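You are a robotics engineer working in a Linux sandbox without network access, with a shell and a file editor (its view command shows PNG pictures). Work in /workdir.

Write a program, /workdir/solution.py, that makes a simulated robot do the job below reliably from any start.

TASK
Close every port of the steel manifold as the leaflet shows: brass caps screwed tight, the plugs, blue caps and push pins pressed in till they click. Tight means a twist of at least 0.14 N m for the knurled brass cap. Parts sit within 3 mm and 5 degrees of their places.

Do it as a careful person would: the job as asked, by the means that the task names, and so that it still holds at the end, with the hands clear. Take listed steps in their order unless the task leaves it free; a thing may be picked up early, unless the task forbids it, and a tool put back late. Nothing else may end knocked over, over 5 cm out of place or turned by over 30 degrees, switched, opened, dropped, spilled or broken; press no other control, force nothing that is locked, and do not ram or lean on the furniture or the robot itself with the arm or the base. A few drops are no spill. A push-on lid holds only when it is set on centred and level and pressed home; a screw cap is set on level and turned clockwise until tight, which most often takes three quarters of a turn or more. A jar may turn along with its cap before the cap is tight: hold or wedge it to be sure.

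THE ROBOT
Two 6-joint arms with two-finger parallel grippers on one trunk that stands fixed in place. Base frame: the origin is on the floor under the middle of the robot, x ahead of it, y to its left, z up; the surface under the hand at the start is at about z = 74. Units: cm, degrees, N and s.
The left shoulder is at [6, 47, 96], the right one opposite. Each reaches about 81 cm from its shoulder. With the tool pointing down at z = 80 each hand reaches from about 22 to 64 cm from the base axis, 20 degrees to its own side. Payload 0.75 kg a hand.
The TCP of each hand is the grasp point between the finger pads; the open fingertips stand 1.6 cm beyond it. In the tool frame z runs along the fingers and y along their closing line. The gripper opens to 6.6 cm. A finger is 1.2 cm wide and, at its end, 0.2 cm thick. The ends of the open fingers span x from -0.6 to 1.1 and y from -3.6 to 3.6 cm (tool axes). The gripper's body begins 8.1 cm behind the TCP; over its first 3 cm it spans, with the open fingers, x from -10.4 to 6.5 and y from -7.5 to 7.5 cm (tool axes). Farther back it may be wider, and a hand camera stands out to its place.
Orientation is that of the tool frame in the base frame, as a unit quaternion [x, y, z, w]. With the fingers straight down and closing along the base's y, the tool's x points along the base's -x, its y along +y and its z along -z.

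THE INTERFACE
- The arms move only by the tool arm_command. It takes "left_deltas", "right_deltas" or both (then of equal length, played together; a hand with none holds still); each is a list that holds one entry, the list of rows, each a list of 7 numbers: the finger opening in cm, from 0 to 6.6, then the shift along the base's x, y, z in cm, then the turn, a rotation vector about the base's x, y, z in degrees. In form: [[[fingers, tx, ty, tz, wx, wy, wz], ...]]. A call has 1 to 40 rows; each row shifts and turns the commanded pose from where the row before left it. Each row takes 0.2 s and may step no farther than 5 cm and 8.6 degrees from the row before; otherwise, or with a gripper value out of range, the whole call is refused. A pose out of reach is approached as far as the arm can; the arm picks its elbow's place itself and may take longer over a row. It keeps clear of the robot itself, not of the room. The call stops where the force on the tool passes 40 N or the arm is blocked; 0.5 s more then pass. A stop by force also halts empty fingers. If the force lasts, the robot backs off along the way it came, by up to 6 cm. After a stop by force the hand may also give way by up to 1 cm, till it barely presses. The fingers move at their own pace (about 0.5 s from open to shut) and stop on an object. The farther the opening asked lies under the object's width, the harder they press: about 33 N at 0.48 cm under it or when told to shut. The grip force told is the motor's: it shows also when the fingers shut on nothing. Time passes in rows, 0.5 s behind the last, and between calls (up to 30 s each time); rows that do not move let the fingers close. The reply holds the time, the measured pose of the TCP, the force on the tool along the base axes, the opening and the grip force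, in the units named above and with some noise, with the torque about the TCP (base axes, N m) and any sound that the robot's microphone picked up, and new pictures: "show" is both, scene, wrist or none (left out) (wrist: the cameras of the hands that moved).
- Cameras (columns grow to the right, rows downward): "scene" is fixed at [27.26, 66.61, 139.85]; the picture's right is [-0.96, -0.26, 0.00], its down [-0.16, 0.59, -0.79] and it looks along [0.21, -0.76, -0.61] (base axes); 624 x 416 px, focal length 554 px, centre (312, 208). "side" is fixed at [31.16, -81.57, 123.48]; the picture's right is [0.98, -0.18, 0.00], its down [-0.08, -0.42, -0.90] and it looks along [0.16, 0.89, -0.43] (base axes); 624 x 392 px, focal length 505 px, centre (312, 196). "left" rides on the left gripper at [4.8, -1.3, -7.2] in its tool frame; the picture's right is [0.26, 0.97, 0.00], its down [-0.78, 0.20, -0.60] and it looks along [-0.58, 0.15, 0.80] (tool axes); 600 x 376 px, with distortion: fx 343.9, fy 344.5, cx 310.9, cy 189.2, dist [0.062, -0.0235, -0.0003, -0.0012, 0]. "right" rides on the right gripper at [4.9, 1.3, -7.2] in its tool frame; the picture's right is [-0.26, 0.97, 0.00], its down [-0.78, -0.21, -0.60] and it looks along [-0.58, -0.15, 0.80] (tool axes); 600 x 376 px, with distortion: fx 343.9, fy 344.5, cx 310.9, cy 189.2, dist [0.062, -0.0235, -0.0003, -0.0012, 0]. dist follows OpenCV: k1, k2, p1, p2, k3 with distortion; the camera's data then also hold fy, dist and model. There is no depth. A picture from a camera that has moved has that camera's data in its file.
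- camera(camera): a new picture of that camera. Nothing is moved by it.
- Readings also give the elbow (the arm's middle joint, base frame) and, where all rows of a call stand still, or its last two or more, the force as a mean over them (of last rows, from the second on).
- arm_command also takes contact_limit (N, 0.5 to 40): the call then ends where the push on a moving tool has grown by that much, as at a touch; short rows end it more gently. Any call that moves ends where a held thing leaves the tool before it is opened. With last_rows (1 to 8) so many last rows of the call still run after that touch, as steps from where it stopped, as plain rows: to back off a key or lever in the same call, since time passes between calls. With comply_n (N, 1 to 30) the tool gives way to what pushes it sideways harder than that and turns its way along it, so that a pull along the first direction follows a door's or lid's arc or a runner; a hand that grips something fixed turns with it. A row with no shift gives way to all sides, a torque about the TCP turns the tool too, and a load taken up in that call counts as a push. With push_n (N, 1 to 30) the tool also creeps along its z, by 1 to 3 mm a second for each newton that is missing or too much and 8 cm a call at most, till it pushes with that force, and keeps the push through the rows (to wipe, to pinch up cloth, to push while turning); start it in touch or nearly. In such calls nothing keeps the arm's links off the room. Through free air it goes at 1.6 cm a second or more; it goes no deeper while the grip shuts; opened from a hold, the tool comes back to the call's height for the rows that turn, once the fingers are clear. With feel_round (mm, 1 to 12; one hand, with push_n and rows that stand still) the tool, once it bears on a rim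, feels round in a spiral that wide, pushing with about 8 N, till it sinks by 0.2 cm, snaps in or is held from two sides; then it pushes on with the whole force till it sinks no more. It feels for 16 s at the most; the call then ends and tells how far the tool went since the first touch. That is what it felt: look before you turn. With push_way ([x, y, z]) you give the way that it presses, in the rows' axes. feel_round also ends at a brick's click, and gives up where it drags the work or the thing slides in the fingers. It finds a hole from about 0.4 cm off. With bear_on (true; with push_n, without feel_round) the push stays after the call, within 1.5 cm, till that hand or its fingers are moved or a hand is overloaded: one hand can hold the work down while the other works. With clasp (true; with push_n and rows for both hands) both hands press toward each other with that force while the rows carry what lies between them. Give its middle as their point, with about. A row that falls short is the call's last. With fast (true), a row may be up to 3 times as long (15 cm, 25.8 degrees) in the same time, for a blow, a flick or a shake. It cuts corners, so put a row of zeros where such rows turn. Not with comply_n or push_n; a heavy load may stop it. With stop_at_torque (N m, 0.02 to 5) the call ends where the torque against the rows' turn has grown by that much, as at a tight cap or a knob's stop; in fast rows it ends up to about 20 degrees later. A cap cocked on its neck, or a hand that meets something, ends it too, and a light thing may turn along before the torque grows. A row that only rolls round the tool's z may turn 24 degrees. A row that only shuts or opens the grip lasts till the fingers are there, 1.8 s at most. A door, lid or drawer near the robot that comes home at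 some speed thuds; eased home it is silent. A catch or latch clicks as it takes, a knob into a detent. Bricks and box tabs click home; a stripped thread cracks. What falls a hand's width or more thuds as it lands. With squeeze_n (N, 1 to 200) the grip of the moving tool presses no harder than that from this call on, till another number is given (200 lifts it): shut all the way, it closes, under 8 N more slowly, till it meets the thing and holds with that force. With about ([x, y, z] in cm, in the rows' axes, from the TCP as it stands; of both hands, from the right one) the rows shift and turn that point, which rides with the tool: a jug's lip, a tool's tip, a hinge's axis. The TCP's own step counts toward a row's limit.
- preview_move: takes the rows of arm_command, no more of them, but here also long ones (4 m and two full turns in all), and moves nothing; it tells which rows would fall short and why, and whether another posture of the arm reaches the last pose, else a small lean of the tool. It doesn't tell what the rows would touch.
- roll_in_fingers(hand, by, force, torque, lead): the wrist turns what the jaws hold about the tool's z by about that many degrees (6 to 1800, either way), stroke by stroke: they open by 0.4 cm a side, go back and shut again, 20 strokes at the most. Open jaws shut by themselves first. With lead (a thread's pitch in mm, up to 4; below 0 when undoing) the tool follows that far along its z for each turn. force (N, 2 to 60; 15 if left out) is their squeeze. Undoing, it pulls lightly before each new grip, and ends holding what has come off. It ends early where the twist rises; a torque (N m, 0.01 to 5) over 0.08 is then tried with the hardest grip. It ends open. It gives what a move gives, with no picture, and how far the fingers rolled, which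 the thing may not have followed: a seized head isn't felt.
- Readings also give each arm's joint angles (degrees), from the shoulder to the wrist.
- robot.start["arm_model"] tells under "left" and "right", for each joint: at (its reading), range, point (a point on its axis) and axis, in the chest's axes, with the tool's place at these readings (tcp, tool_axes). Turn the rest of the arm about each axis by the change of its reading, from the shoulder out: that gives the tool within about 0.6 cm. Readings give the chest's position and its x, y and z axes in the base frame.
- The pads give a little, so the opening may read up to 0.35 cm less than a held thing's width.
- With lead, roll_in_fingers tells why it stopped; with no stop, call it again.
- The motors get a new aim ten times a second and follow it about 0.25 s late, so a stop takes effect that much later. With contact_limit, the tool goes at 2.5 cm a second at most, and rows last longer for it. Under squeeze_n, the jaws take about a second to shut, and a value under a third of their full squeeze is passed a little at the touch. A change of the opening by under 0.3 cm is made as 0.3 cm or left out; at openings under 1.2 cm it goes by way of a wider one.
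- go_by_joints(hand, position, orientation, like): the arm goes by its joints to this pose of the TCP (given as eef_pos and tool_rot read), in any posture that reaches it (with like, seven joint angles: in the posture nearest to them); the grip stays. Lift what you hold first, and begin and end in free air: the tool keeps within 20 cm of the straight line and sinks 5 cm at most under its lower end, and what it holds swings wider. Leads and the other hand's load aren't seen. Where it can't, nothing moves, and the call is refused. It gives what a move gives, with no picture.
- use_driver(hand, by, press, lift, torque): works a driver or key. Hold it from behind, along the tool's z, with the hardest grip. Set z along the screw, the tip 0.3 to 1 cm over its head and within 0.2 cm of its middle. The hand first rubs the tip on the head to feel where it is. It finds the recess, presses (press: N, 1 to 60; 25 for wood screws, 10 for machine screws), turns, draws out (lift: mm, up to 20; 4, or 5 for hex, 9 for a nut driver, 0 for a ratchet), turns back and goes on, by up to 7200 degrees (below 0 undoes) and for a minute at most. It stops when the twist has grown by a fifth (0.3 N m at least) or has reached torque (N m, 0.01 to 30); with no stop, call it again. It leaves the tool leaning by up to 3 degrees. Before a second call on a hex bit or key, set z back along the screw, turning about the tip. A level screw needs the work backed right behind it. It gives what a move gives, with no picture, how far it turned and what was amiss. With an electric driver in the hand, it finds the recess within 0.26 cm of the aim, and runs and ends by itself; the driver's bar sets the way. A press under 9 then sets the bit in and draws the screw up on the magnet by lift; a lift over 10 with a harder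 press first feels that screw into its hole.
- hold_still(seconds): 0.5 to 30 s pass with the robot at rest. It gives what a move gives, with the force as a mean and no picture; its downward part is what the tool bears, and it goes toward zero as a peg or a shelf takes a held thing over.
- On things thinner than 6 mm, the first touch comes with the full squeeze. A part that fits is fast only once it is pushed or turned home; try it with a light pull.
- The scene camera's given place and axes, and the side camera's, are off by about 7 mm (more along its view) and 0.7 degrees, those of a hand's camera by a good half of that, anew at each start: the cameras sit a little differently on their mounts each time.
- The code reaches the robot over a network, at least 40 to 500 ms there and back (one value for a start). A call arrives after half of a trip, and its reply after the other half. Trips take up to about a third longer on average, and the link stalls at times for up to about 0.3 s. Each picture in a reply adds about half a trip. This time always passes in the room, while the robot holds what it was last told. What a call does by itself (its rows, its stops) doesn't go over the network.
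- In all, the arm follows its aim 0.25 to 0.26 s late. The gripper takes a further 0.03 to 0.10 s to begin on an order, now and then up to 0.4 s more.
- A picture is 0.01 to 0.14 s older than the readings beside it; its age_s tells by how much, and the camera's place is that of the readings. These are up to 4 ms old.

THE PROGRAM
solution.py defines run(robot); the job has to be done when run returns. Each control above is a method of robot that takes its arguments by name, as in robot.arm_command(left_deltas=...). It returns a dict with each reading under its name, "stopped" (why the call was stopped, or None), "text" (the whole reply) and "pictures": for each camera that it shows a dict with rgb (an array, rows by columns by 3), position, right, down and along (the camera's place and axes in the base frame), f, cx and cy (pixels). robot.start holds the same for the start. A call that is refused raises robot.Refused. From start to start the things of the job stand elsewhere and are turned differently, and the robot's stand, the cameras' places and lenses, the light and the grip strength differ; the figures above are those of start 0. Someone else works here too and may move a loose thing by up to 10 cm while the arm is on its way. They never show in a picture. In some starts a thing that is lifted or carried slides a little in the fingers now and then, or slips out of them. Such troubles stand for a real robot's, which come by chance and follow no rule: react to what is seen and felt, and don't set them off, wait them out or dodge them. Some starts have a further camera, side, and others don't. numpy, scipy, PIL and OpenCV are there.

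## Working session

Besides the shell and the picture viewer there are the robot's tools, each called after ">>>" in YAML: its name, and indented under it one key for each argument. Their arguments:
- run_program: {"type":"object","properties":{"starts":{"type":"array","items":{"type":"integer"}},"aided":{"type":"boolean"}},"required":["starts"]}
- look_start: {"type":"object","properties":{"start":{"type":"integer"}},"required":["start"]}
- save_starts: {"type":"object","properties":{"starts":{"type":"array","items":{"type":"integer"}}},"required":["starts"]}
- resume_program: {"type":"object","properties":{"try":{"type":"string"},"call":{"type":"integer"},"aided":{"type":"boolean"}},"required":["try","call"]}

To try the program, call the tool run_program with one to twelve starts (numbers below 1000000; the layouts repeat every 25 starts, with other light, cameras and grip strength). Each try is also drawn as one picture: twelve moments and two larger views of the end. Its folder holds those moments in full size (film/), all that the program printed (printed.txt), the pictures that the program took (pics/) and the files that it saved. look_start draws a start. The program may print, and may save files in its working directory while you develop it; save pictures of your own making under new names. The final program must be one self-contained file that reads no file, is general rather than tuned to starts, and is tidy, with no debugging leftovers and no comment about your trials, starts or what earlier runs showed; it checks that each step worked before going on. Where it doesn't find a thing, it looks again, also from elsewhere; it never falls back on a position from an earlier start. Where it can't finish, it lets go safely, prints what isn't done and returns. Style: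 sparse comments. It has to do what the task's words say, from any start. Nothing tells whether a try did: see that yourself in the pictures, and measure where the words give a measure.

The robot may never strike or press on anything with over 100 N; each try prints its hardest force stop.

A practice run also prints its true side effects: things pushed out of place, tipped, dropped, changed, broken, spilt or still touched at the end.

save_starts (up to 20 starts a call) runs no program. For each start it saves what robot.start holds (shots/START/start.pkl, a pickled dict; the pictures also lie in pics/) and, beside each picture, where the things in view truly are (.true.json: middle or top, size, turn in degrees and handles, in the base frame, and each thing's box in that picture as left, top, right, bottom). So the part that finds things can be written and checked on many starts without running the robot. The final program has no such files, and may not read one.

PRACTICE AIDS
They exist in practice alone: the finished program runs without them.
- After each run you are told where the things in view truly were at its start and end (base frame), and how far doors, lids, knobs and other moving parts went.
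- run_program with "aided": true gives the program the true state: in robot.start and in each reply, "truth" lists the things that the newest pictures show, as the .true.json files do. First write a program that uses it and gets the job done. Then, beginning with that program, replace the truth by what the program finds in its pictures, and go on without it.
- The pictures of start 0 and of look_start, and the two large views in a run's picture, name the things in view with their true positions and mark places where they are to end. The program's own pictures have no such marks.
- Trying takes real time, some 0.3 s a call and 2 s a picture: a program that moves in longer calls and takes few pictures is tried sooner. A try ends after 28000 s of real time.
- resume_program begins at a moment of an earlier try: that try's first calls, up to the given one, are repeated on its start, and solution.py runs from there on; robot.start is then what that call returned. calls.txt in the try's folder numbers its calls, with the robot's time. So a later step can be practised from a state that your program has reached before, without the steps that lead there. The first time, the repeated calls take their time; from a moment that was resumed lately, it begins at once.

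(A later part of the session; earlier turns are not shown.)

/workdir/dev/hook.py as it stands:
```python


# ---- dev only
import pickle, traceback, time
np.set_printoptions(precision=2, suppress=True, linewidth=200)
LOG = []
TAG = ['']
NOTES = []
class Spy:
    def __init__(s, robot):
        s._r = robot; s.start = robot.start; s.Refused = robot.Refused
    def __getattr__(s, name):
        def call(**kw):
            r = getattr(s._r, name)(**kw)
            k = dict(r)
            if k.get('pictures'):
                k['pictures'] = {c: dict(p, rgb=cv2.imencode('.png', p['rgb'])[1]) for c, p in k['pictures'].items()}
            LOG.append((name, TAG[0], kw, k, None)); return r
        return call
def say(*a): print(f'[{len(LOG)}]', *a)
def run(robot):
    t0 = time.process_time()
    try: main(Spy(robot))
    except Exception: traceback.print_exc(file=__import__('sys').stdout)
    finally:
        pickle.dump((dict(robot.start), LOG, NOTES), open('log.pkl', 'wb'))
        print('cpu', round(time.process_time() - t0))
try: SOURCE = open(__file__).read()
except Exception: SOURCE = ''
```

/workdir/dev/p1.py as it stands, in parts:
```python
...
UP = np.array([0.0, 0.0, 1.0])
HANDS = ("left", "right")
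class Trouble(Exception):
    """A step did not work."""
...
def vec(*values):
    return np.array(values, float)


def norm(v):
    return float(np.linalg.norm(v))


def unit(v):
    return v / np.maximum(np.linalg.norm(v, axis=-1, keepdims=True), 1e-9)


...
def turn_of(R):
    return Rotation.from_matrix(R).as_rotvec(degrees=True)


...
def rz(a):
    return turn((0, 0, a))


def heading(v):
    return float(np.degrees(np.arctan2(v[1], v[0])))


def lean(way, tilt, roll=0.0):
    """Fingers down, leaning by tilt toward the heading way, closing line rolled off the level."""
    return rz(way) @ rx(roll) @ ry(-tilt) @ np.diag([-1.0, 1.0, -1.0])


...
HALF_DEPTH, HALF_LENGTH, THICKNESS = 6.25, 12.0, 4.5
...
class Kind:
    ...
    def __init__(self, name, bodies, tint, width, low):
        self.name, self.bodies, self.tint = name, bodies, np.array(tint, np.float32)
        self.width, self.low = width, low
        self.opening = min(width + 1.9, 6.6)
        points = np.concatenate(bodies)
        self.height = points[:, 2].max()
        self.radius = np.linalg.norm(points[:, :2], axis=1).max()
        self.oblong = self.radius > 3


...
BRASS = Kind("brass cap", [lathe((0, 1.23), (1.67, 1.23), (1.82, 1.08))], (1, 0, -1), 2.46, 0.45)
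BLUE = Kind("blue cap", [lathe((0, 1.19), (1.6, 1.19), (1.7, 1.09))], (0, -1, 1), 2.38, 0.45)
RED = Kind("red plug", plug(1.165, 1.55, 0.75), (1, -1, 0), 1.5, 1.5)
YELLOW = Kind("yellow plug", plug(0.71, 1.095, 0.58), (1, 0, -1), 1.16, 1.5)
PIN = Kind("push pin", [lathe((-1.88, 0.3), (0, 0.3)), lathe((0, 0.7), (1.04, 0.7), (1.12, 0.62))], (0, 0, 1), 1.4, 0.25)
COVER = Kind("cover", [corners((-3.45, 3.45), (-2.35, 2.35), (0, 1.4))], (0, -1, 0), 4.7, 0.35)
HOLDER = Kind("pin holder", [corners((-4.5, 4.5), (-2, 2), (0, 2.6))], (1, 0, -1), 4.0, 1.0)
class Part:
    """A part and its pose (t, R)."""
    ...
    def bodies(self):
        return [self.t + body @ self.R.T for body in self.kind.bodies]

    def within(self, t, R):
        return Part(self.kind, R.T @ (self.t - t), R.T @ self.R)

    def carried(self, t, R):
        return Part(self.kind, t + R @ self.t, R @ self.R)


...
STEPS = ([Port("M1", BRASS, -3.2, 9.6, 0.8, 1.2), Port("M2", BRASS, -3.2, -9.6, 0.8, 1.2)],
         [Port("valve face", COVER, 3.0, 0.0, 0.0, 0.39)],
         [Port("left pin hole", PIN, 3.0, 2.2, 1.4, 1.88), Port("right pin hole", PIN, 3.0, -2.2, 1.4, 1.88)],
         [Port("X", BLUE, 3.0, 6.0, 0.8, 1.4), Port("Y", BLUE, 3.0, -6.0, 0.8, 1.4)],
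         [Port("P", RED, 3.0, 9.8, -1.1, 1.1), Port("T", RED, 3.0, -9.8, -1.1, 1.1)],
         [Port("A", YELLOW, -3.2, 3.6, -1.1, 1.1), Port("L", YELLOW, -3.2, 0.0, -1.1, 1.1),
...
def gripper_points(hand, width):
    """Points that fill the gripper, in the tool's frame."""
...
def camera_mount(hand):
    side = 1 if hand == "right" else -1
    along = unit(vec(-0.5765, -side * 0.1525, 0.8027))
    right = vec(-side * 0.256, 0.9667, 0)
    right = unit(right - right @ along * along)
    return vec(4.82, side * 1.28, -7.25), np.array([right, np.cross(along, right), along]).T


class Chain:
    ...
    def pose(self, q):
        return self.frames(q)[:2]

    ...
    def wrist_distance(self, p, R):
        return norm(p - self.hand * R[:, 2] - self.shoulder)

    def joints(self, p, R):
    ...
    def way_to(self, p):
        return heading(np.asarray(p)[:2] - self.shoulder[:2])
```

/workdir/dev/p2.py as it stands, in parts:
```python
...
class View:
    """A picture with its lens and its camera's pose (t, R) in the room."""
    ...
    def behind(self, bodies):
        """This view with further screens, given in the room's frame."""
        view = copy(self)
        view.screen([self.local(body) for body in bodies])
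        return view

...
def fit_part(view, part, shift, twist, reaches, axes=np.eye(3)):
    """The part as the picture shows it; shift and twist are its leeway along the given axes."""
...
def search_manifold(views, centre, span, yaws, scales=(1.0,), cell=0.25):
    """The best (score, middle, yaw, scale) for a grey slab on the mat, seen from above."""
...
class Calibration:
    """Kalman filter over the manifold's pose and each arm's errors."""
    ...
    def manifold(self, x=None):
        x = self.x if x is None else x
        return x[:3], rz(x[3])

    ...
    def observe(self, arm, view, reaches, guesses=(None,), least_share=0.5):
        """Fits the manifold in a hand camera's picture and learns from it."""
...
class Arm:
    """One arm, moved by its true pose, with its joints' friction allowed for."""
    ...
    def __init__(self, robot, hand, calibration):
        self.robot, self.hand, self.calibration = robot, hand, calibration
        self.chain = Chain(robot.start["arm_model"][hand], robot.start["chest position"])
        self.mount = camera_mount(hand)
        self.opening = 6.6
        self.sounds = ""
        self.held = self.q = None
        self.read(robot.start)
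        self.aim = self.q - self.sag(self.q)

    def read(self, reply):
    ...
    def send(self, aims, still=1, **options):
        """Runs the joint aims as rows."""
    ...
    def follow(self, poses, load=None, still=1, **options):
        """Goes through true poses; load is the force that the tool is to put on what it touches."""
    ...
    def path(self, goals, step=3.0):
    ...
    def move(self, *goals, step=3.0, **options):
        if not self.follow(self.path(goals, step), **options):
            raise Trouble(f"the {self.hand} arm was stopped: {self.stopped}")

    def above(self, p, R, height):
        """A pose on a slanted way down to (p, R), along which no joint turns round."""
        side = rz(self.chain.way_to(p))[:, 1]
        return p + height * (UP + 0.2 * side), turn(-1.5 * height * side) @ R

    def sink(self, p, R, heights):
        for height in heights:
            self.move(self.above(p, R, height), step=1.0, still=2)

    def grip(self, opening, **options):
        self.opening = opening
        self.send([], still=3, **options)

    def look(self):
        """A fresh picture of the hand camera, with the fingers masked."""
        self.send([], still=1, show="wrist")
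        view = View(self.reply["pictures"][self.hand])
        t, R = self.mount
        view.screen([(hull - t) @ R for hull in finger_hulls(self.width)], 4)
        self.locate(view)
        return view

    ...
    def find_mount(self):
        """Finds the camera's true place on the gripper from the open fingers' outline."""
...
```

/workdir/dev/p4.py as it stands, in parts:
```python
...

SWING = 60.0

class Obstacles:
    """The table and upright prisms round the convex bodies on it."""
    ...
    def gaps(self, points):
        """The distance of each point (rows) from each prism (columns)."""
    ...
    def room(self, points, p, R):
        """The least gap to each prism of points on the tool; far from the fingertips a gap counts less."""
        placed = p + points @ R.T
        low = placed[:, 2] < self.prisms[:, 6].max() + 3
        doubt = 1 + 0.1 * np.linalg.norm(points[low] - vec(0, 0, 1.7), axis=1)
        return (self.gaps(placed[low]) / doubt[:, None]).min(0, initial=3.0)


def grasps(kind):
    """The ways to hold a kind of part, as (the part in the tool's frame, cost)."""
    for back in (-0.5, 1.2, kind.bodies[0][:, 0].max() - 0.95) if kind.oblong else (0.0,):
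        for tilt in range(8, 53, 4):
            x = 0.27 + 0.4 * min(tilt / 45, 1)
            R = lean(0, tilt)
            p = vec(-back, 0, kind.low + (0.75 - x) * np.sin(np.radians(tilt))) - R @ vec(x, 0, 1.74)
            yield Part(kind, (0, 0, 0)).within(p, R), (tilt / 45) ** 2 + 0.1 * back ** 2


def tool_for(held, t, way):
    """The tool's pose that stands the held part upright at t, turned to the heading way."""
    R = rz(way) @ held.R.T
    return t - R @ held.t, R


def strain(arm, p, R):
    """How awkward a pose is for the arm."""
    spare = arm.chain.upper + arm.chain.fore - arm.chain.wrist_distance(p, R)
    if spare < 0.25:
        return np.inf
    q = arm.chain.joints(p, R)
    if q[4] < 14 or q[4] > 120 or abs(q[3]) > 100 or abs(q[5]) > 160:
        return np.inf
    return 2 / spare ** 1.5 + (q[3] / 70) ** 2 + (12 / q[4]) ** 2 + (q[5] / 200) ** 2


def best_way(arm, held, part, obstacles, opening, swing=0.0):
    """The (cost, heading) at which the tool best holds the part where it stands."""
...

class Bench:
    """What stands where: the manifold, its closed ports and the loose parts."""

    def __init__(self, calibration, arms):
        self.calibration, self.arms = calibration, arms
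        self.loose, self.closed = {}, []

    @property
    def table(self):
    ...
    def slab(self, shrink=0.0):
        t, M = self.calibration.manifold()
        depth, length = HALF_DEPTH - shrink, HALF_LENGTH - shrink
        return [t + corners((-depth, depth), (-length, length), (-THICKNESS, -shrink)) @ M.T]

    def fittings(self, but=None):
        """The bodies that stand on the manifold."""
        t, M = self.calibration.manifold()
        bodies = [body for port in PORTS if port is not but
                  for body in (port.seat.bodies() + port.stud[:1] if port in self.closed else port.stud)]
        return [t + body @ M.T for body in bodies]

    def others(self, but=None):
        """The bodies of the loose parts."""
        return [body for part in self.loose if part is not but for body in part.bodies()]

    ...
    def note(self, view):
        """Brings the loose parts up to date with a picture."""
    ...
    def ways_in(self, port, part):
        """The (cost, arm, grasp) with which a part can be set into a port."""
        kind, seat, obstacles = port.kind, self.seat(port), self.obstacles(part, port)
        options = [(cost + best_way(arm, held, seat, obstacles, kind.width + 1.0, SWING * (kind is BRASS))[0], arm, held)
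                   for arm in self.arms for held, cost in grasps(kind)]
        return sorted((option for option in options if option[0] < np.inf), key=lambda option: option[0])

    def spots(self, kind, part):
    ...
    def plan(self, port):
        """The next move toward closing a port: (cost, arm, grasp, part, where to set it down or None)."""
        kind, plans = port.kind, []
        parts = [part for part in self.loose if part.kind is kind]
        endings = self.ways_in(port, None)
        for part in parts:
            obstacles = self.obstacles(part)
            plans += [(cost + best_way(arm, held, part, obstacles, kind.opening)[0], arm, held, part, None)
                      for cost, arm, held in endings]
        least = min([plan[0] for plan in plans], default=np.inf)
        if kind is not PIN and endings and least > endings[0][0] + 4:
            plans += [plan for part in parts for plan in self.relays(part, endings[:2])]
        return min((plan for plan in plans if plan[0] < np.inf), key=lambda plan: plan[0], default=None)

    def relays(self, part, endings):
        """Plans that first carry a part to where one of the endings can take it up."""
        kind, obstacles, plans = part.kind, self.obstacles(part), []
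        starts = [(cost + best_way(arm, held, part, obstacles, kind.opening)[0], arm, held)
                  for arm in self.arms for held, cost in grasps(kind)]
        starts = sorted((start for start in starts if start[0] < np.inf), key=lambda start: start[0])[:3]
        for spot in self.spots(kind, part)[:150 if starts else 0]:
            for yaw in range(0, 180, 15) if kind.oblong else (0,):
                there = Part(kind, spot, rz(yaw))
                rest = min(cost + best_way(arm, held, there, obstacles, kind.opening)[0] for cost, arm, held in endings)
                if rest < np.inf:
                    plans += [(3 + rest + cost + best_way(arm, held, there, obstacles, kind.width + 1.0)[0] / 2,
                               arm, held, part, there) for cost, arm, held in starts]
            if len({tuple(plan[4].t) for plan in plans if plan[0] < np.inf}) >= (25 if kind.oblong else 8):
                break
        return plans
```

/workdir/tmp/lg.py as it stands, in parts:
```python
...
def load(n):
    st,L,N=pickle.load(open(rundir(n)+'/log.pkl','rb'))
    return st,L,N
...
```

```bash
cd /workdir/dev; python3 - <<'EOF'
s=open('p4.py').read()
s=s.replace('SWING = 60.0','SWING = 45.0')
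s=s.replace('''def grasps(kind):
    """The ways to hold a kind of part, as (the part in the tool's frame, cost)."""
    for back in (-0.5, 1.2, kind.bodies[0][:, 0].max() - 0.95) if kind.oblong else (0.0,):
        for tilt in range(8, 53, 4):
            x = 0.27 + 0.4 * min(tilt / 45, 1)
            R = lean(0, tilt)
            p = vec(-back, 0, kind.low + (0.75 - x) * np.sin(np.radians(tilt))) - R @ vec(x, 0, 1.74)
            yield Part(kind, (0, 0, 0)).within(p, R), (tilt / 45) ** 2 + 0.1 * back ** 2
''','''def grasps(kind, roll=0.0):
    """The ways to hold a kind of part, as (the part in the tool's frame, cost)."""
    for back in (-0.5, 1.2, kind.bodies[0][:, 0].max() - 0.95) if kind.oblong else (0.0,):
        for tilt in range(8, 53, 4):
            x = 0.27 + 0.4 * min(tilt / 45, 1)
            R = lean(0, tilt, roll)
            height = kind.low + (0.75 - x) * np.sin(np.radians(tilt)) + abs(roll) / 32
            cost = (tilt / (20 if kind is BRASS else 45)) ** 2 + 0.1 * back ** 2 + abs(roll) / 4
            yield Part(kind, (0, 0, 0)).within(vec(-back, 0, height) - R @ vec(x, 0, 1.74), R), cost
''')
s=s.replace('''    if spare < 0.25:
''','''    if spare < 0.25 or min(p[0], p[0] - arm.chain.hand * R[0, 2]) < NEAREST:
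''')
s=s.replace('SWING = 45.0','SWING = 45.0\nNEAREST = 26.0')
s=s.replace('''        starts = [(cost + best_way(arm, held, part, obstacles, kind.opening)[0], arm, held)
                  for arm in self.arms for held, cost in grasps(kind)]
        starts = sorted((start for start in starts if start[0] < np.inf), key=lambda start: start[0])[:3]
''','''        for rolls in ((0,), (-18, -10, 10, 18)):
            starts = cheapest((cost + best_way(arm, held, part, obstacles, kind.opening)[0], arm, held)
                              for arm in self.arms for roll in rolls for held, cost in grasps(kind, roll))[:3]
            if starts or kind.oblong:
                break
''')
s=s.replace('''        options = [(cost + best_way(arm, held, seat, obstacles, kind.width + 1.0, SWING * (kind is BRASS))[0], arm, held)
                   for arm in self.arms for held, cost in grasps(kind)]
        return sorted((option for option in options if option[0] < np.inf), key=lambda option: option[0])
''','''        swing = SWING * (kind is BRASS)
        return cheapest((cost + best_way(arm, held, seat, obstacles, kind.release, swing)[0], arm, held)
                        for arm in self.arms for held, cost in grasps(kind))
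''')
s=s.replace('kind.width + 1.0','kind.release')
s=s.replace('''        return min((plan for plan in plans if plan[0] < np.inf), key=lambda plan: plan[0], default=None)
''','''        return (cheapest(plans) or [None])[0]
''')
s=s.replace('''class Bench:''','''def cheapest(options):
    """The possible ones of (cost, ...) options, by cost."""
    return sorted((option for option in options if option[0] < np.inf), key=lambda option: option[0])


def sights(arm, point, obstacles, distance=25.0):
    """Tool poses that show a point in the hand camera, the steepest first."""
    options, points = [], gripper_points(arm.hand, 6.6)
    for tilt in range(-10, 31, 5):
        for offset in range(-45, 46, 15):
            R = lean(arm.chain.way_to(point) + offset, tilt)
            ray = R @ arm.mount[1][:, 2]
            p = point - distance * ray - R @ arm.mount[0]
            if obstacles.room(points, p, R).min() > 1.5:
                blocked = obstacles.gaps(point - np.arange(1.0, 12.0)[:, None] * ray)[:, 1:].min() < 0.3
                options.append((strain(arm, p, R) + (tilt + 10) / 12 + abs(offset) / 60 + 5 * blocked, (p, R)))
    return [pose for _, pose in cheapest(options)]


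class Bench:''')
open('p4.py','w').write(s)
s=open('p1.py').read()
s=s.replace('self.opening = min(width + 1.9, 6.6)','self.opening, self.release = min(width + 1.9, 6.6), width + 1.0')
open('p1.py','w').write(s)
s=open('hook.py').read()
s=s.replace("def say(*a): print(f'[{len(LOG)}]', *a)","""SAID = []
def say(level, *a):
    line = f'[{len(LOG)}] ' + ' '.join(str(np.round(x, 2)) if isinstance(x, (float, np.floating)) else str(x) for x in a)
    SAID.append(line)
    if level == 0: print(line)
NAMES = {BRASS: 'knurled brass cap', BLUE: 'thread cap', RED: 'large port plug', YELLOW: 'small port plug', PIN: 'push pin', COVER: 'valve face cover', HOLDER: 'push pin holder'}
def true(arm, part):
    T = arm.reply.get('truth') or []
    if isinstance(T, dict): T = T.get('things', [])
    T = [t for t in T if t['name'] == NAMES[part.kind]]
    if not T: return ''
    t = min(T, key=lambda t: norm(vec(*t['centre']) - part.t))
    return f"TRUE {t['centre']} z{t['foot_top_z']} yaw {t['yaw']} tilt {t['tilt']}"
""")
s=s.replace("        print('cpu',","        open('said.txt', 'w').write('\\n'.join(SAID) + '\\n')\n        print('calls', len(LOG), 'cpu',")
open('hook.py','w').write(s)
EOF
cat > p5.py <<'EOF'

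# ---------------------------------------------------------------- the job

# For the left arm, mirrored for the right: (place from the manifold's middle, tilt, swing).
CALIBRATION_POSES = (((-12, 8, 15), 0, 0), ((-8, 4, 13), 15, 0), ((-6, 2, 10), 15, 20), ((-3, 3, 7), 22, 0),
                     ((-4, 10, 8), 32, -10), ((-3, 3, 6), 40, -15))
# For the left arm, mirrored for the right: (place, heading, tilt).
SURVEY_POSES = (((44, 32, 100), -5, -10), ((50, 20, 99), -35, -5), ((28, 18, 100), -25, -5), ((26, 7, 100), -15, -5),
                ((26, 34, 100), -10, -5))
PARKED = (32, 40, 100)


class Job:
    def __init__(self, robot):
        self.robot = robot
        self.calibration = Calibration()
        self.arms = [Arm(robot, hand, self.calibration) for hand in HANDS]
        self.bench = Bench(self.calibration, self.arms)

    # ------------------------------------------------------------ getting about

    def travel(self, arm, p, R):
        """Takes the tool to a pose, over whatever stands in the way, with the other arm parked."""
        for other in self.arms:
            if other is not arm:
                self.park(other)
        self.fly(arm, p, R)

    def park(self, arm):
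        p = vec(*PARKED) * arm.mirror
        if norm(arm.pose()[0] - p) > 5:
            self.fly(arm, p, lean(arm.chain.way_to(p), 0))

    def fly(self, arm, p, R):
        bench, start = self.bench, arm.pose()
        obstacles = Obstacles(bench.table + 2.6, bench.slab() + bench.fittings() + bench.others())
        points = np.concatenate([gripper_points(arm.hand, round(arm.width, 1))] + (arm.held.bodies() if arm.held else []))
        for level in np.arange(min(start[0][2], p[2]), 112, 1.0):
            ends = [(vec(*t[:2], max(t[2], level)), turned) for t, turned in (start, (p, R))]
            a, b = (arm.chain.joints(*end) for end in ends)
            poses = [arm.chain.pose(q) for q in np.linspace(a, b, int(np.abs(b - a).max() / 4) + 2)]
            if all(obstacles.room(points, *pose).min() > 1.2 for pose in poses):
                break
        if ends[0][0][2] > start[0][2] + 0.2:
            arm.move(ends[0], step=1.5)
        arm.move(*poses[1:], step=4.0)
        if ends[1][0][2] > p[2] + 0.2:
            arm.move((p, R), step=1.5)

    # ------------------------------------------------------------ looking

    def find_manifold(self):
        views = [View(picture) for picture in self.robot.start["pictures"].values()]
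        _, middle, yaw, _ = search_manifold(views, vec(50, 0, 74 + THICKNESS), 19, range(-30, 31, 5), cell=0.5)
        self.calibration.x[:4] = np.r_[middle, yaw]
        for arm in self.arms:
            TAG[0] = 'calibrate'
            arm.grip(6.6)
            if not any(self.calibrate(arm, vec(*shift)) for shift in ((0, 0, 0), (-4, 4, 3), (-4, -6, 3))):
                raise Trouble(f"the {arm.hand} camera does not find the manifold")
            self.survey(arm)
        say(1, 'manifold', self.calibration.x[:4])

    def calibrate(self, arm, shift):
        """Looks at the manifold from several sides, to learn where the arm truly is."""
        calibration, seen = self.calibration, 0
        for place, tilt, swing in CALIBRATION_POSES:
            t, M = calibration.manifold()
            p = t + (place + shift) * arm.mirror
            R = lean(arm.chain.way_to(p) + swing * arm.mirror[1], tilt)
            p -= unit(p - arm.chain.shoulder) * max(arm.chain.wrist_distance(p, R) - 58, 0)
            self.travel(arm, p, R)
            if not seen and not arm.find_mount():
                continue
            view, guesses = arm.look(), [None]
            if not seen:
                _, middle, yaw, scale = search_manifold([view], t, 9, calibration.x[3] + np.arange(-12, 13, 2),
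                                                        (0.9, 0.95, 1, 1.05, 1.1))
                middle = view.t + (middle - view.t) / scale
                guesses = [np.r_[M.T @ (middle - t) + (x, y, 0), 0, 0, yaw - calibration.x[3]]
                           for x in (0, -1, 1) for y in (0, -1, 1)]
            seen += calibration.observe(arm, view.behind(self.bench.fittings()) if seen else view,
                                        (14, 10, 6, 4, 3, 2), guesses, 0.68)
        return seen >= 4

    def survey(self, arm, shift=(0, 0, 0)):
        TAG[0] = 'survey'
        arm.opening = 6.6
        for place, way, tilt in SURVEY_POSES:
            self.travel(arm, (vec(*place) + shift) * arm.mirror, lean(way * arm.mirror[1], tilt))
            self.bench.note(arm.look())

    def inspect(self, arm, part, choice=0):
        """Takes a fresh look at a loose part; gives it back if it still stands there."""
        TAG[0] = 'inspect'
        poses = sights(arm, part.t + UP, self.bench.obstacles(part))
        if poses:
            arm.opening = 6.6
            self.travel(arm, *poses[min(choice, len(poses) - 1)])
            self.bench.note(arm.look())
        return next((new for new in self.bench.loose if new.kind is part.kind and norm(new.t - part.t) < 1.2), None)

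    def watch(self, arm, port=None):
        """Looks where the held part sits in the fingers and, near a port, where the manifold is."""
        self.feel(arm)
        view, (p, R) = arm.look(), arm.pose()
        held = arm.held.carried(p, R)
        for leeway, reaches in ((1, (6, 4, 3, 2)), (2.5, (20, 12, 6, 3, 2))):
            seen, fit = fit_part(view, held, leeway * vec(0.15, 0.03, 0.15), leeway * vec(arm.askew, 4, arm.askew), reaches, R)
            if fit.share > 0.6 and fit.hits > 20:
                arm.held = seen.within(p, R)
                break
        say(1, 'held', leeway, fit.hits, fit.share, fit.x, 'at', seen.t, true(arm, seen))
        if port:
            self.calibration.observe(arm, view.behind(self.bench.fittings() + seen.bodies()), (6, 4, 3, 2))

    @staticmethod
    def feel(arm):
        if not -0.45 < arm.width - arm.held.kind.width < 0.3:
            kind, arm.held = arm.held.kind, None
            raise Trouble(f"the {kind.name} is not in the fingers")

    # ------------------------------------------------------------ handling

    def pick(self, arm, grasp, part):
        bench, kind = self.bench, part.kind
        TAG[0] = 'pick ' + kind.name
        way = best_way(arm, grasp, part, bench.obstacles(part), kind.opening)[1]
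        if way is None:
            raise Trouble(f"the {kind.name} cannot be reached")
        seen = Part(kind, part.t, rz(way))
        arm.opening = kind.opening
        self.travel(arm, *arm.above(*tool_for(grasp, seen.t, way), 5))
        for height, reaches in ((3.2, (20, 12, 6, 3, 2)), (1.7, (8, 5, 3, 2)), (0.7, (5, 3, 2)), (0, (5, 3, 2))):
            arm.sink(*tool_for(grasp, seen.t, heading(seen.R[:, 0])), [height])
            view = arm.look().behind(bench.slab() + bench.fittings() + bench.others(part))
            start = Part(kind, (*seen.t[:2], part.t[2]), seen.R)
            seen, fit = fit_part(view, start, (0.5, 0.5, 0.1), (0.01, 0.01, 5 if kind.oblong else 0.01), reaches)
            say(1, 'sink', height, fit.hits, fit.share, fit.x, 'at', seen.t, true(arm, seen))
            if fit.share < 0.5 or fit.hits < 15:
                raise Trouble(f"the {kind.name} is no longer where it was")
        del bench.loose[part]
        arm.held = seen.within(*arm.pose())
        arm.held.t[1] = grasp.t[1]
        arm.askew = 0.3 + 30 * abs(grasp.R[1, 2])
        arm.shut()
        say(1, 'gripped', arm.width, 'off', arm.held.t - grasp.t, turn_of(arm.held.R @ grasp.R.T))
        self.feel(arm)
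        p, R = arm.pose()
        arm.move((p + 3 * UP, R), step=0.6)
        self.watch(arm)

    def bring(self, arm, place, way, port=None):
        """Takes the held part down to a pose that place() gives, as the pictures correct it."""
        self.travel(arm, *arm.above(*tool_for(arm.held, place(), way), 4.7))
        for height in (3.2, 2, 1, 0.4):
            arm.sink(*tool_for(arm.held, place(), way), [height])
            self.watch(arm, port)
        arm.sink(*tool_for(arm.held, place(), way), [0])

    def let_go(self, arm):
        """Opens the fingers and lifts them off; gives the part as it was left."""
        part = arm.held.carried(*arm.pose())
        arm.grip(part.kind.release)
        arm.held = None
        p, R = arm.pose()
        arm.move((p + 2.2 * UP, R), step=0.5)
        return part

    def set_down(self, arm, there):
        kind = there.kind
        TAG[0] = 'set down'
        way = best_way(arm, arm.held, there, self.bench.obstacles(), kind.release)[1]
        if way is None:
            raise Trouble(f"the {kind.name} cannot be set down")
        self.bring(arm, lambda: there.t, way)
        arm.move(tool_for(arm.held, there.t - 0.1 * UP, way), still=2)
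        self.let_go(arm)
        self.bench.loose[Part(kind, there.t, rz(way))] = 0.0

    def gap(self, arm, port):
        """How far the held part is from its seat."""
        return arm.held.carried(*arm.pose()).t - self.bench.seat(port).t

    def lower(self, arm, port, way, height):
        """Lowers the held part toward a height over its seat, till it meets resistance."""
        seat = self.bench.seat(port).t
        for level in np.linspace(port.depth, height, int((port.depth - height) / 0.35) + 2)[1:]:
            arm.move(tool_for(arm.held, seat + level * UP, way), still=2)
            say(1, 'lower', level, self.gap(arm, port), arm.force, arm.sounds)
            if self.gap(arm, port)[2] > level + 0.3:
                break

    def press(self, arm, port, way, forces):
        """Presses ever harder till the part clicks; tells whether it did."""
        p, R = tool_for(arm.held, self.bench.seat(port).t, way)
        for force in forces:
            if "snap" in arm.sounds:
                break
            arm.follow([(vec(*p[:2], arm.pose()[0][2] - 0.05), R)], load=-force * UP, still=3)
            say(1, 'press', force, self.gap(arm, port), arm.force, arm.sounds, arm.stopped)
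            if arm.stopped:
                break
        for lift in (0, 0.05):
            arm.move((arm.pose()[0] + lift * UP, arm.pose()[1]), still=2)
        return "snap" in arm.sounds

    def screw(self, arm, port, way):
        """Turns the cap home in strokes that swing the leaning tool round its axis."""
        seat, grasp, height, hard = self.bench.seat(port).t, arm.held, 0.6, 0
        for stroke in range(22):
            if stroke:
                arm.grip(BRASS.release + 0.2)
                arm.move(*[tool_for(grasp, seat + (height + lift) * UP, way + SWING * share)
                           for share, lift in ((-1, 0.5), (-0.5, 0.8), (0, 1), (0.5, 1), (1.1, 1))])
                arm.sink(*tool_for(grasp, seat + height * UP, way + SWING), (0.4, 0))
                arm.shut()
                self.feel(arm)
            angles = np.arange(5, 2 * SWING + 1, 5)
            arm.follow([tool_for(grasp, seat + max(height - angle / 1800, 0) * UP, way + SWING - angle) for angle in angles],
                       still=2, stop_at_torque=0.3)
            twist = -arm.torque @ arm.pose()[1][:, 2]
            hard = hard + 1 if twist > 0.17 or arm.stopped else 0
            height = max(height - 2 * SWING / 1800, 0)
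            say(1, 'stroke', stroke, twist, self.gap(arm, port), arm.force, arm.stopped)
            if hard >= 2 and stroke >= 10:
                return True
        return False

    def fit_into(self, arm, port):
        bench, kind = self.bench, port.kind
        TAG[0] = 'fit ' + port.name
        swing = SWING * (kind is BRASS)
        way = best_way(arm, arm.held, bench.seat(port), bench.obstacles(None, port), kind.release, swing)[1]
        if way is None:
            raise Trouble(f"the {kind.name} is held too awkwardly")
        self.bring(arm, lambda: bench.seat(port).t + port.depth * UP, way + swing, port)
        say(1, 'entry', self.gap(arm, port))
        arm.sounds = ""
        self.lower(arm, port, way + swing, 0.55 if kind is BRASS else 0.0)
        if kind is BRASS:
            home = self.screw(arm, port, way)
        elif kind is COVER:
            self.press(arm, port, way, (2, 4))
            home = True
        else:
            home = self.press(arm, port, way, range(2, 24, 3))
        say(1, 'home', home, self.gap(arm, port))
        self.let_go(arm)
        view = arm.look()
        seen, fit = fit_part(view.behind(bench.slab() + bench.fittings(port)), bench.seat(port), (0.05, 0.05, 0.3), (1, 1, 1), (12, 6, 3, 2))
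        say(0, port.name, home, fit.hits, fit.share, fit.x[:3], true(arm, seen))
        bench.closed.append(port)

    def close(self, port):
        for attempt in range(8):
            plan = self.bench.plan(port)
            if plan is None:
                say(0, 'no plan', port.name, [(p.kind.name, p.t) for p in self.bench.loose if p.kind is port.kind])
                for arm in self.arms:
                    self.survey(arm)
                continue
            cost, arm, grasp, part, there = plan
            say(1, 'PLAN', port.name, cost, arm.hand, np.degrees(np.arccos(-grasp.R[2, 2])), part.t, there and there.t)
            try:
                part = self.inspect(arm, part)
                if part is None:
                    continue
                self.pick(arm, grasp, part)
                if there:
                    self.set_down(arm, there)
                else:
                    return self.fit_into(arm, port)
            except Trouble as trouble:
                say(0, 'TROUBLE', port.name, trouble)
                if arm.held:
                    raise
                arm.grip(6.6)
                arm.move((arm.pose()[0] + 4 * UP, arm.pose()[1]))
                arm.look()
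        raise Trouble("no more tries")


def main(robot):
    job = Job(robot)
    job.find_manifold()
    say(1, [(p.kind.name, p.t, round(s, 2)) for p, s in job.bench.loose.items()])
    for step in STEPS:
        for port in sorted(step, key=lambda port: abs(job.bench.seat(port).t[1]) * (port.kind is PIN)):
            job.close(port)
    for arm in job.arms:
        job.park(arm)
EOF
python3 - <<'EOF'
s=open('p2.py').read()
s=s.replace('''        self.mount = camera_mount(hand)
        self.opening = 6.6
''','''        self.mount = camera_mount(hand)
        self.mirror = vec(1, 1 if hand == "left" else -1, 1)
        self.opening = 6.6
''')
s=s.replace('''    def look(self):''','''    def shut(self):
        self.grip(0.0)
        self.send([], still=4)

    def look(self):''')
open('p2.py','w').write(s)
EOF
./mk p1.py p2.py p3.py p4.py p5.py; cd ..; python3 -m pyflakes solution.py 2>/dev/null | head; python3 -c "exec(open('solution.py').read())"; python3 tmp/pl.py 10 11
```

```text
10 M1:l28 M2>l8 M2:r8 va>l12[11] va:r32 le:l52[11] right pin hole:NONE X:r32 Y:r12 P>r12 P:l36 T:r24 A:r20 L:r12 B:r32 14s
11 M1:l8 M2:r36 va:l52[10] ri:l40 le:l32 X:l32 Y:r28 P>r40 P:l20 T>r47[17] T:r24 A:l32 L:r28 B:r20 11s
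```

>>> run_program:
  starts: [3]
  aided: true

```text
start 3: the program ran to its end; ended at 111 s after 65 calls; force stops 0; side effects: none; picture: runs/015_start3/film.png
truly, at the start (base frame, cm): valve face cover middle [51.8, 22.6, 74.7], turned -89.0 degrees; large port plug middle [65.9, -19.1, 75.3], turned -84.0 degrees; large port plug middle [63.8, -26.7, 75.3], turned -103.0 degrees; small port plug middle [43.4, -11.9, 75.3], turned -103.0 degrees; small port plug middle [58.2, -22.1, 75.3], turned -64.0 degrees; small port plug middle [58.4, -16.5, 75.3], turned -106.0 degrees; thread cap middle [42.6, -6.2, 74.8], turned -80.0 degrees; thread cap middle [46.4, -19.3, 74.8], turned -99.0 degrees; knurled brass cap middle [37.9, 11.7, 74.9], turned -65.0 degrees; knurled brass cap middle [44.4, 20.0, 74.9], turned -79.0 degrees; push pin middle [66.2, 28.8, 76.2], turned -108.0 degrees; push pin middle [64.8, 24.7, 76.2], turned -108.0 degrees; steel manifold middle [55.7, 1.0, 77.3], turned -90.0 degrees; push pin holder middle [65.5, 26.7, 75.3], turned -108.0 degrees
truly, at the end (base frame, cm): valve face cover middle [51.8, 22.6, 74.7], turned -89.0 degrees; large port plug middle [65.9, -19.1, 75.3], turned -84.0 degrees; large port plug middle [63.8, -26.7, 75.3], turned -103.0 degrees; small port plug middle [43.4, -11.9, 75.3], turned -103.0 degrees; small port plug middle [58.2, -22.1, 75.3], turned -64.0 degrees; small port plug middle [58.4, -16.5, 75.3], turned -106.0 degrees; thread cap middle [42.6, -6.2, 74.8], turned -80.0 degrees; thread cap middle [46.4, -19.3, 74.8], turned -99.0 degrees; knurled brass cap middle [38.1, 11.6, 74.9], turned -64.0 degrees; knurled brass cap middle [44.4, 20.0, 74.9],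 turned -79.0 degrees; push pin middle [66.2, 28.8, 76.2], turned -108.0 degrees; push pin middle [64.8, 24.7, 76.2], turned -108.0 degrees; steel manifold middle [55.7, 1.0, 77.3], turned -90.0 degrees; push pin holder middle [65.5, 26.7, 75.3], turned -108.0 degrees; leaflet middle [80.6, -1.2, 87.3], turned -88.0 degrees
[65] TROUBLE M1 the left arm was stopped: stopped in row 5 (left hand): the held thing left the tool; the commanded pose is now the measured one
Traceback (most recent call last):
  File "solution.py", line 1373, in run
    try: main(Spy(robot))
         ~~~~^^^^^^^^^^^^
  File "solution.py", line 1335, in main
    job.close(port)
    ~~~~~~~~~^^^^^^
  File "solution.py", line 1314, in close
    self.pick(arm, grasp, part)
    ~~~~~~~~~^^^^^^^^^^^^^^^^^^
  File "solution.py", line 1195, in pick
    arm.move((p + 3 * UP, R), step=0.6)
    ~~~~~~~~^^^^^^^^^^^^^^^^^^^^^^^^^^^
  File "solution.py", line 698, in move
    raise Trouble(f"the {self.hand} arm was stopped: {self.stopped}")
<run_path>.Trouble: the left arm was stopped: stopped in row 5 (left hand): the held thing left the tool; the commanded pose is now the measured one
calls 65 cpu 5
```

```bash
cd /workdir; cat runs/015_start3/said.txt; cat > tmp/cl.py <<'EOF'
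import sys; sys.path.insert(0,'/workdir/tmp')
from lg import *
st,L,N=load(sys.argv[1])
for i in range(int(sys.argv[2]),min(int(sys.argv[3]),len(L))+1):
    n,tag,k,r,_=L[i-1];h=[x for x in k if 'deltas' in x]
    h=h[0][:-7] if h else 'left'
    print(i,tag,h,'t',r['t'],'rows',len(k[h+'_deltas'][0]) if h+'_deltas' in k else n,'p',r[h+'_eef_pos'],'w',r[h+'_grip_width'],r[h+'_gripper_force'],'F',r[h+'_wrist_force'],r.get('heard') or '',r.get('stopped') or '')
EOF
python3 tmp/cl.py 15 58 66
```

```text
[5] manifold fit 374 0.94 [ 0.36 -0.73 -0.34  3.12 -1.29 -2.88]
[7] manifold fit 322 0.93 [ 0.12  0.04 -0.04  0.09 -0.01 -0.09]
[9] manifold fit 247 0.89 [ 0.02  0.05 -0.02 -0.02  0.    0.05]
[11] manifold fit 223 0.93 [-0.01  0.03  0.04  0.02 -0.05 -0.01]
[13] manifold fit 232 0.9 [-0.03  0.   -0.09  0.04  0.02 -0.  ]
[15] manifold fit 173 0.85 [ 0.    0.04  0.06 -0.09 -0.11  0.15]
[30] manifold fit 390 0.95 [ 0.95  1.82  0.6   3.74  0.05 -3.27]
[32] manifold fit 340 0.95 [-0.05  0.07 -0.04  0.02  0.15  0.  ]
[34] manifold fit 298 0.94 [ 0.05  0.01  0.01 -0.02  0.04 -0.02]
[36] manifold fit 245 0.92 [-0.01 -0.    0.02  0.06  0.04  0.03]
[38] manifold fit 265 0.92 [ 0.03 -0.11  0.07  0.01  0.   -0.18]
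[40] manifold fit 201 0.91 [ 0.    0.02  0.04  0.05 -0.13  0.01]
[50] manifold [55.77  0.06 78.47 -0.78]
[50] [('pin holder', array([65.32, 25.26, 73.97]), np.float64(0.87)), ('push pin', array([64.57, 23.19, 76.57]), np.float64(0.87)), ('push pin', array([66.07, 27.32, 76.57]), np.float64(0.87)), ('cover', array([51.86, 21.5 , 73.97]), np.float64(0.97)), ('brass cap', array([37.73, 10.65, 73.97]), np.float64(0.9)), ('brass cap', array([44.43, 18.87, 73.97]), np.float64(0.94)), ('red plug', array([ 65.71, -20.25,  73.97]), np.float64(0.95)), ('blue cap', array([42.54, -6.92, 73.97]), np.float64(0.95)), ('yellow plug', array([ 43.24, -12.66,  73.97]), np.float64(0.94)), ('red plug', array([ 63.55, -27.84,  73.97]), np.float64(0.89)), ('blue cap', array([ 46.29, -20.13,  73.97]), np.float64(0.96)), ('yellow plug', array([ 57.95, -23.19,  73.97]), np.float64(0.91)), ('yellow plug', array([ 58.22, -17.57,  73.97]), np.float64(0.92))]
[50] PLAN M1 1.59 left 8.0 [37.73 10.65 73.97] None
[56] sink 3.2 62 0.74 [-0.07  0.08  0.1  -0.    0.   -0.  ] at [38.02 10.97 74.07] TRUE [37.9, 11.7, 74.9] z[74.0, 75.8] yaw -65.0 tilt 0
[58] sink 1.7 73 0.72 [-0.02 -0.    0.1   0.   -0.    0.  ] at [38.   10.96 74.07] TRUE [37.9, 11.7, 74.9] z[74.0, 75.8] yaw -65.0 tilt 0
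[60] sink 0.7 74 0.71 [-0.04 -0.01  0.1   0.   -0.    0.  ] at [37.97 10.95 74.07] TRUE [37.9, 11.7, 74.9] z[74.0, 75.8] yaw -65.0 tilt 0
[62] sink 0 79 0.72 [-0.    0.02  0.11 -0.   -0.    0.  ] at [37.96 10.97 74.07] TRUE [37.9, 11.7, 74.9] z[74.0, 75.8] yaw -65.0 tilt 0
[64] gripped 2.41 off [ 0.04  0.   -0.09] [ 0.07 -0.48 -0.  ]
[65] TROUBLE M1 the left arm was stopped: stopped in row 5 (left hand): the held thing left the tool; the commanded pose is now the measured one
58 pick brass cap left t 102.5 rows 1 p [38.3, 11.62, 77.81] w 4.4 0.0 F [-4.5, 5.8, 0.8]  
59 pick brass cap left t 103.7 rows 3 p [38.0, 11.74, 76.83] w 4.4 0.0 F [-5.7, 6.1, 2.3]  
60 pick brass cap left t 104.5 rows 1 p [38.0, 11.73, 76.84] w 4.4 0.1 F [-6.5, 5.6, 2.9]  
61 pick brass cap left t 105.7 rows 3 p [38.1, 11.6, 76.13] w 4.4 0.1 F [-5.7, 6.3, 3.1]  
62 pick brass cap left t 106.4 rows 1 p [38.1, 11.59, 76.13] w 4.4 0.1 F [-4.9, 6.3, 2.3]  
63 pick brass cap left t 107.9 rows 3 p [38.14, 11.5, 76.15] w 2.41 33.4 F [-0.5, 1.0, 1.7]  
64 pick brass cap left t 109.2 rows 4 p [38.13, 11.5, 76.14] w 2.41 33.2 F [-0.1, 1.4, 1.6]  
65 pick brass cap left t 111.2 rows 7 p [38.33, 11.3, 78.78] w 0.0 24.6 F [1.3, -1.6, 0.4]  stopped in row 5 (left hand): the held thing left the tool; the commanded pose is now the measured one
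```

```bash
cd /workdir/dev; python3 - <<'EOF'
s=open('p5.py').read()
s=s.replace('''                if arm.held:
                    raise
                arm.grip(6.6)
                arm.move((arm.pose()[0] + 4 * UP, arm.pose()[1]))
                arm.look()
''','''                if arm.held and arm.width > port.kind.width - 0.45:
                    raise
                arm.held = None
                p = arm.pose()[0]
                arm.move((p + 4 * UP, arm.pose()[1]))
                arm.grip(6.6)
                self.inspect(arm, Part(port.kind, (*p[:2], self.bench.table)))
                say(0, 'after', true(arm, Part(port.kind, p)), 'tool', p)
''')
open('p5.py','w').write(s)
s=open('hook.py').read()
s=s.replace('''    t = min(T, key=lambda t: norm(vec(*t['centre']) - part.t))
    return f"TRUE {t['centre']} z{t['foot_top_z']} yaw {t['yaw']} tilt {t['tilt']}"
''','''    mt, M = arm.calibration.manifold(); true_t = vec(55.7, 1 if mt[1] > -4 else -9, 78.5)
    mine = lambda t: mt + M @ (vec(*t['centre']) - true_t)
    t = min(T, key=lambda t: norm(mine(t) - part.t))
    d = mine(t) - part.t - part.R @ vec(0, 0, part.kind.height / 2 - (part.kind is PIN) * .94)
    return f"TRUE-me {d} z{t['foot_top_z']} yaw {t['yaw']} tilt {t['tilt']}"
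''')
open('hook.py','w').write(s)
EOF
./mk p1.py p2.py p3.py p4.py p5.py
```

```text
(no output)
```

>>> run_program:
  starts: [3]
  aided: true

```text
start 3: the program ran to its end; ended at 699 s after 371 calls; force stops 1, the hardest at 40 N; side effects: mf cover is still touched; picture: runs/016_start3/film.png
truly, at the start (base frame, cm): valve face cover middle [51.8, 22.6, 74.7], turned -89.0 degrees; large port plug middle [65.9, -19.1, 75.3], turned -84.0 degrees; large port plug middle [63.8, -26.7, 75.3], turned -103.0 degrees; small port plug middle [43.4, -11.9, 75.3], turned -103.0 degrees; small port plug middle [58.2, -22.1, 75.3], turned -64.0 degrees; small port plug middle [58.4, -16.5, 75.3], turned -106.0 degrees; thread cap middle [42.6, -6.2, 74.8], turned -80.0 degrees; thread cap middle [46.4, -19.3, 74.8], turned -99.0 degrees; knurled brass cap middle [37.9, 11.7, 74.9], turned -65.0 degrees; knurled brass cap middle [44.4, 20.0, 74.9], turned -79.0 degrees; push pin middle [66.2, 28.8, 76.2], turned -108.0 degrees; push pin middle [64.8, 24.7, 76.2], turned -108.0 degrees; steel manifold middle [55.7, 1.0, 77.3], turned -90.0 degrees; push pin holder middle [65.5, 26.7, 75.3], turned -108.0 degrees
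truly, at the end (base frame, cm): valve face cover middle [58.9, 1.5, 83.1], turned -90.0 degrees; large port plug middle [65.9, -19.1, 75.3], turned -84.0 degrees; large port plug middle [63.8, -26.7, 75.3], turned -103.0 degrees; small port plug middle [43.4, -11.9, 75.3], turned -103.0 degrees; small port plug middle [58.2, -22.1, 75.3], turned -64.0 degrees; thread cap middle [42.6, -6.2, 74.8], turned -80.0 degrees; thread cap middle [46.4, -19.3, 74.8], turned -99.0 degrees; knurled brass cap middle [52.5, 10.6, 80.2], turned -8.0 degrees; knurled brass cap middle [52.5, -8.6, 80.2], turned -72.0 degrees; push pin middle [66.2, 28.8, 76.2], turned -108.0 degrees; push pin middle [64.8, 24.7, 76.2], turned -108.0 degrees; steel manifold middle [55.7, 1.0, 77.3], turned -90.0 degrees; leaflet middle [80.6, -1.2, 87.3], turned -88.0 degrees; push pin holder middle [65.5, 26.7, 75.3], turned -108.0 degrees; penetrating oil can middle [87.7, -35.0, 82.1], turned -80.0 degrees; lid middle [87.7, -35.0, 89.3], turned -80.0 degrees
[167] M1 True 75 0.81 [ 0.02 -0.02  0.11] TRUE-me [-0.02  0.02 -0.12] z[79.3, 81.1] yaw -9.0 tilt 0
[315] M2 True 74 0.77 [-0.05  0.03  0.16] TRUE-me [ 0.05 -0.03 -0.17] z[79.3, 81.1] yaw -72.0 tilt 0
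[371] TROUBLE valve face the right arm was stopped: stopped in row 4 (right hand): the force on the tool passed its limit at 40 N (the readings are from after the stop); the commanded pose is now the measured one
Traceback (most recent call last):
  File "solution.py", line 1379, in run
    try: main(Spy(robot))
         ~~~~^^^^^^^^^^^^
  File "solution.py", line 1338, in main
    job.close(port)
    ~~~~~~~~~^^^^^^
  File "solution.py", line 1318, in close
    return self.fit_into(arm, port)
           ~~~~~~~~~~~~~^^^^^^^^^^^
  File "solution.py", line 1282, in fit_into
    self.bring(arm, lambda: bench.seat(port).t + port.depth * UP, way + swing, port)
    ~~~~~~~~~~^^^^^^^^^^^^^^^^^^^^^^^^^^^^^^^^^^^^^^^^^^^^^^^^^^^^^^^^^^^^^^^^^^^^^^
  File "solution.py", line 1202, in bring
    arm.sink(*tool_for(arm.held, place(), way), [height])
    ~~~~~~~~^^^^^^^^^^^^^^^^^^^^^^^^^^^^^^^^^^^^^^^^^^^^^
  File "solution.py", line 707, in sink
    self.move(self.above(p, R, height), step=1.0, still=2)
    ~~~~~~~~~^^^^^^^^^^^^^^^^^^^^^^^^^^^^^^^^^^^^^^^^^^^^^
  File "solution.py", line 698, in move
    raise Trouble(f"the {self.hand} arm was stopped: {self.stopped}")
<run_path>.Trouble: the right arm was stopped: stopped in row 4 (right hand): the force on the tool passed its limit at 40 N (the readings are from after the stop); the commanded pose is now the measured one
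calls 371 cpu 15
```

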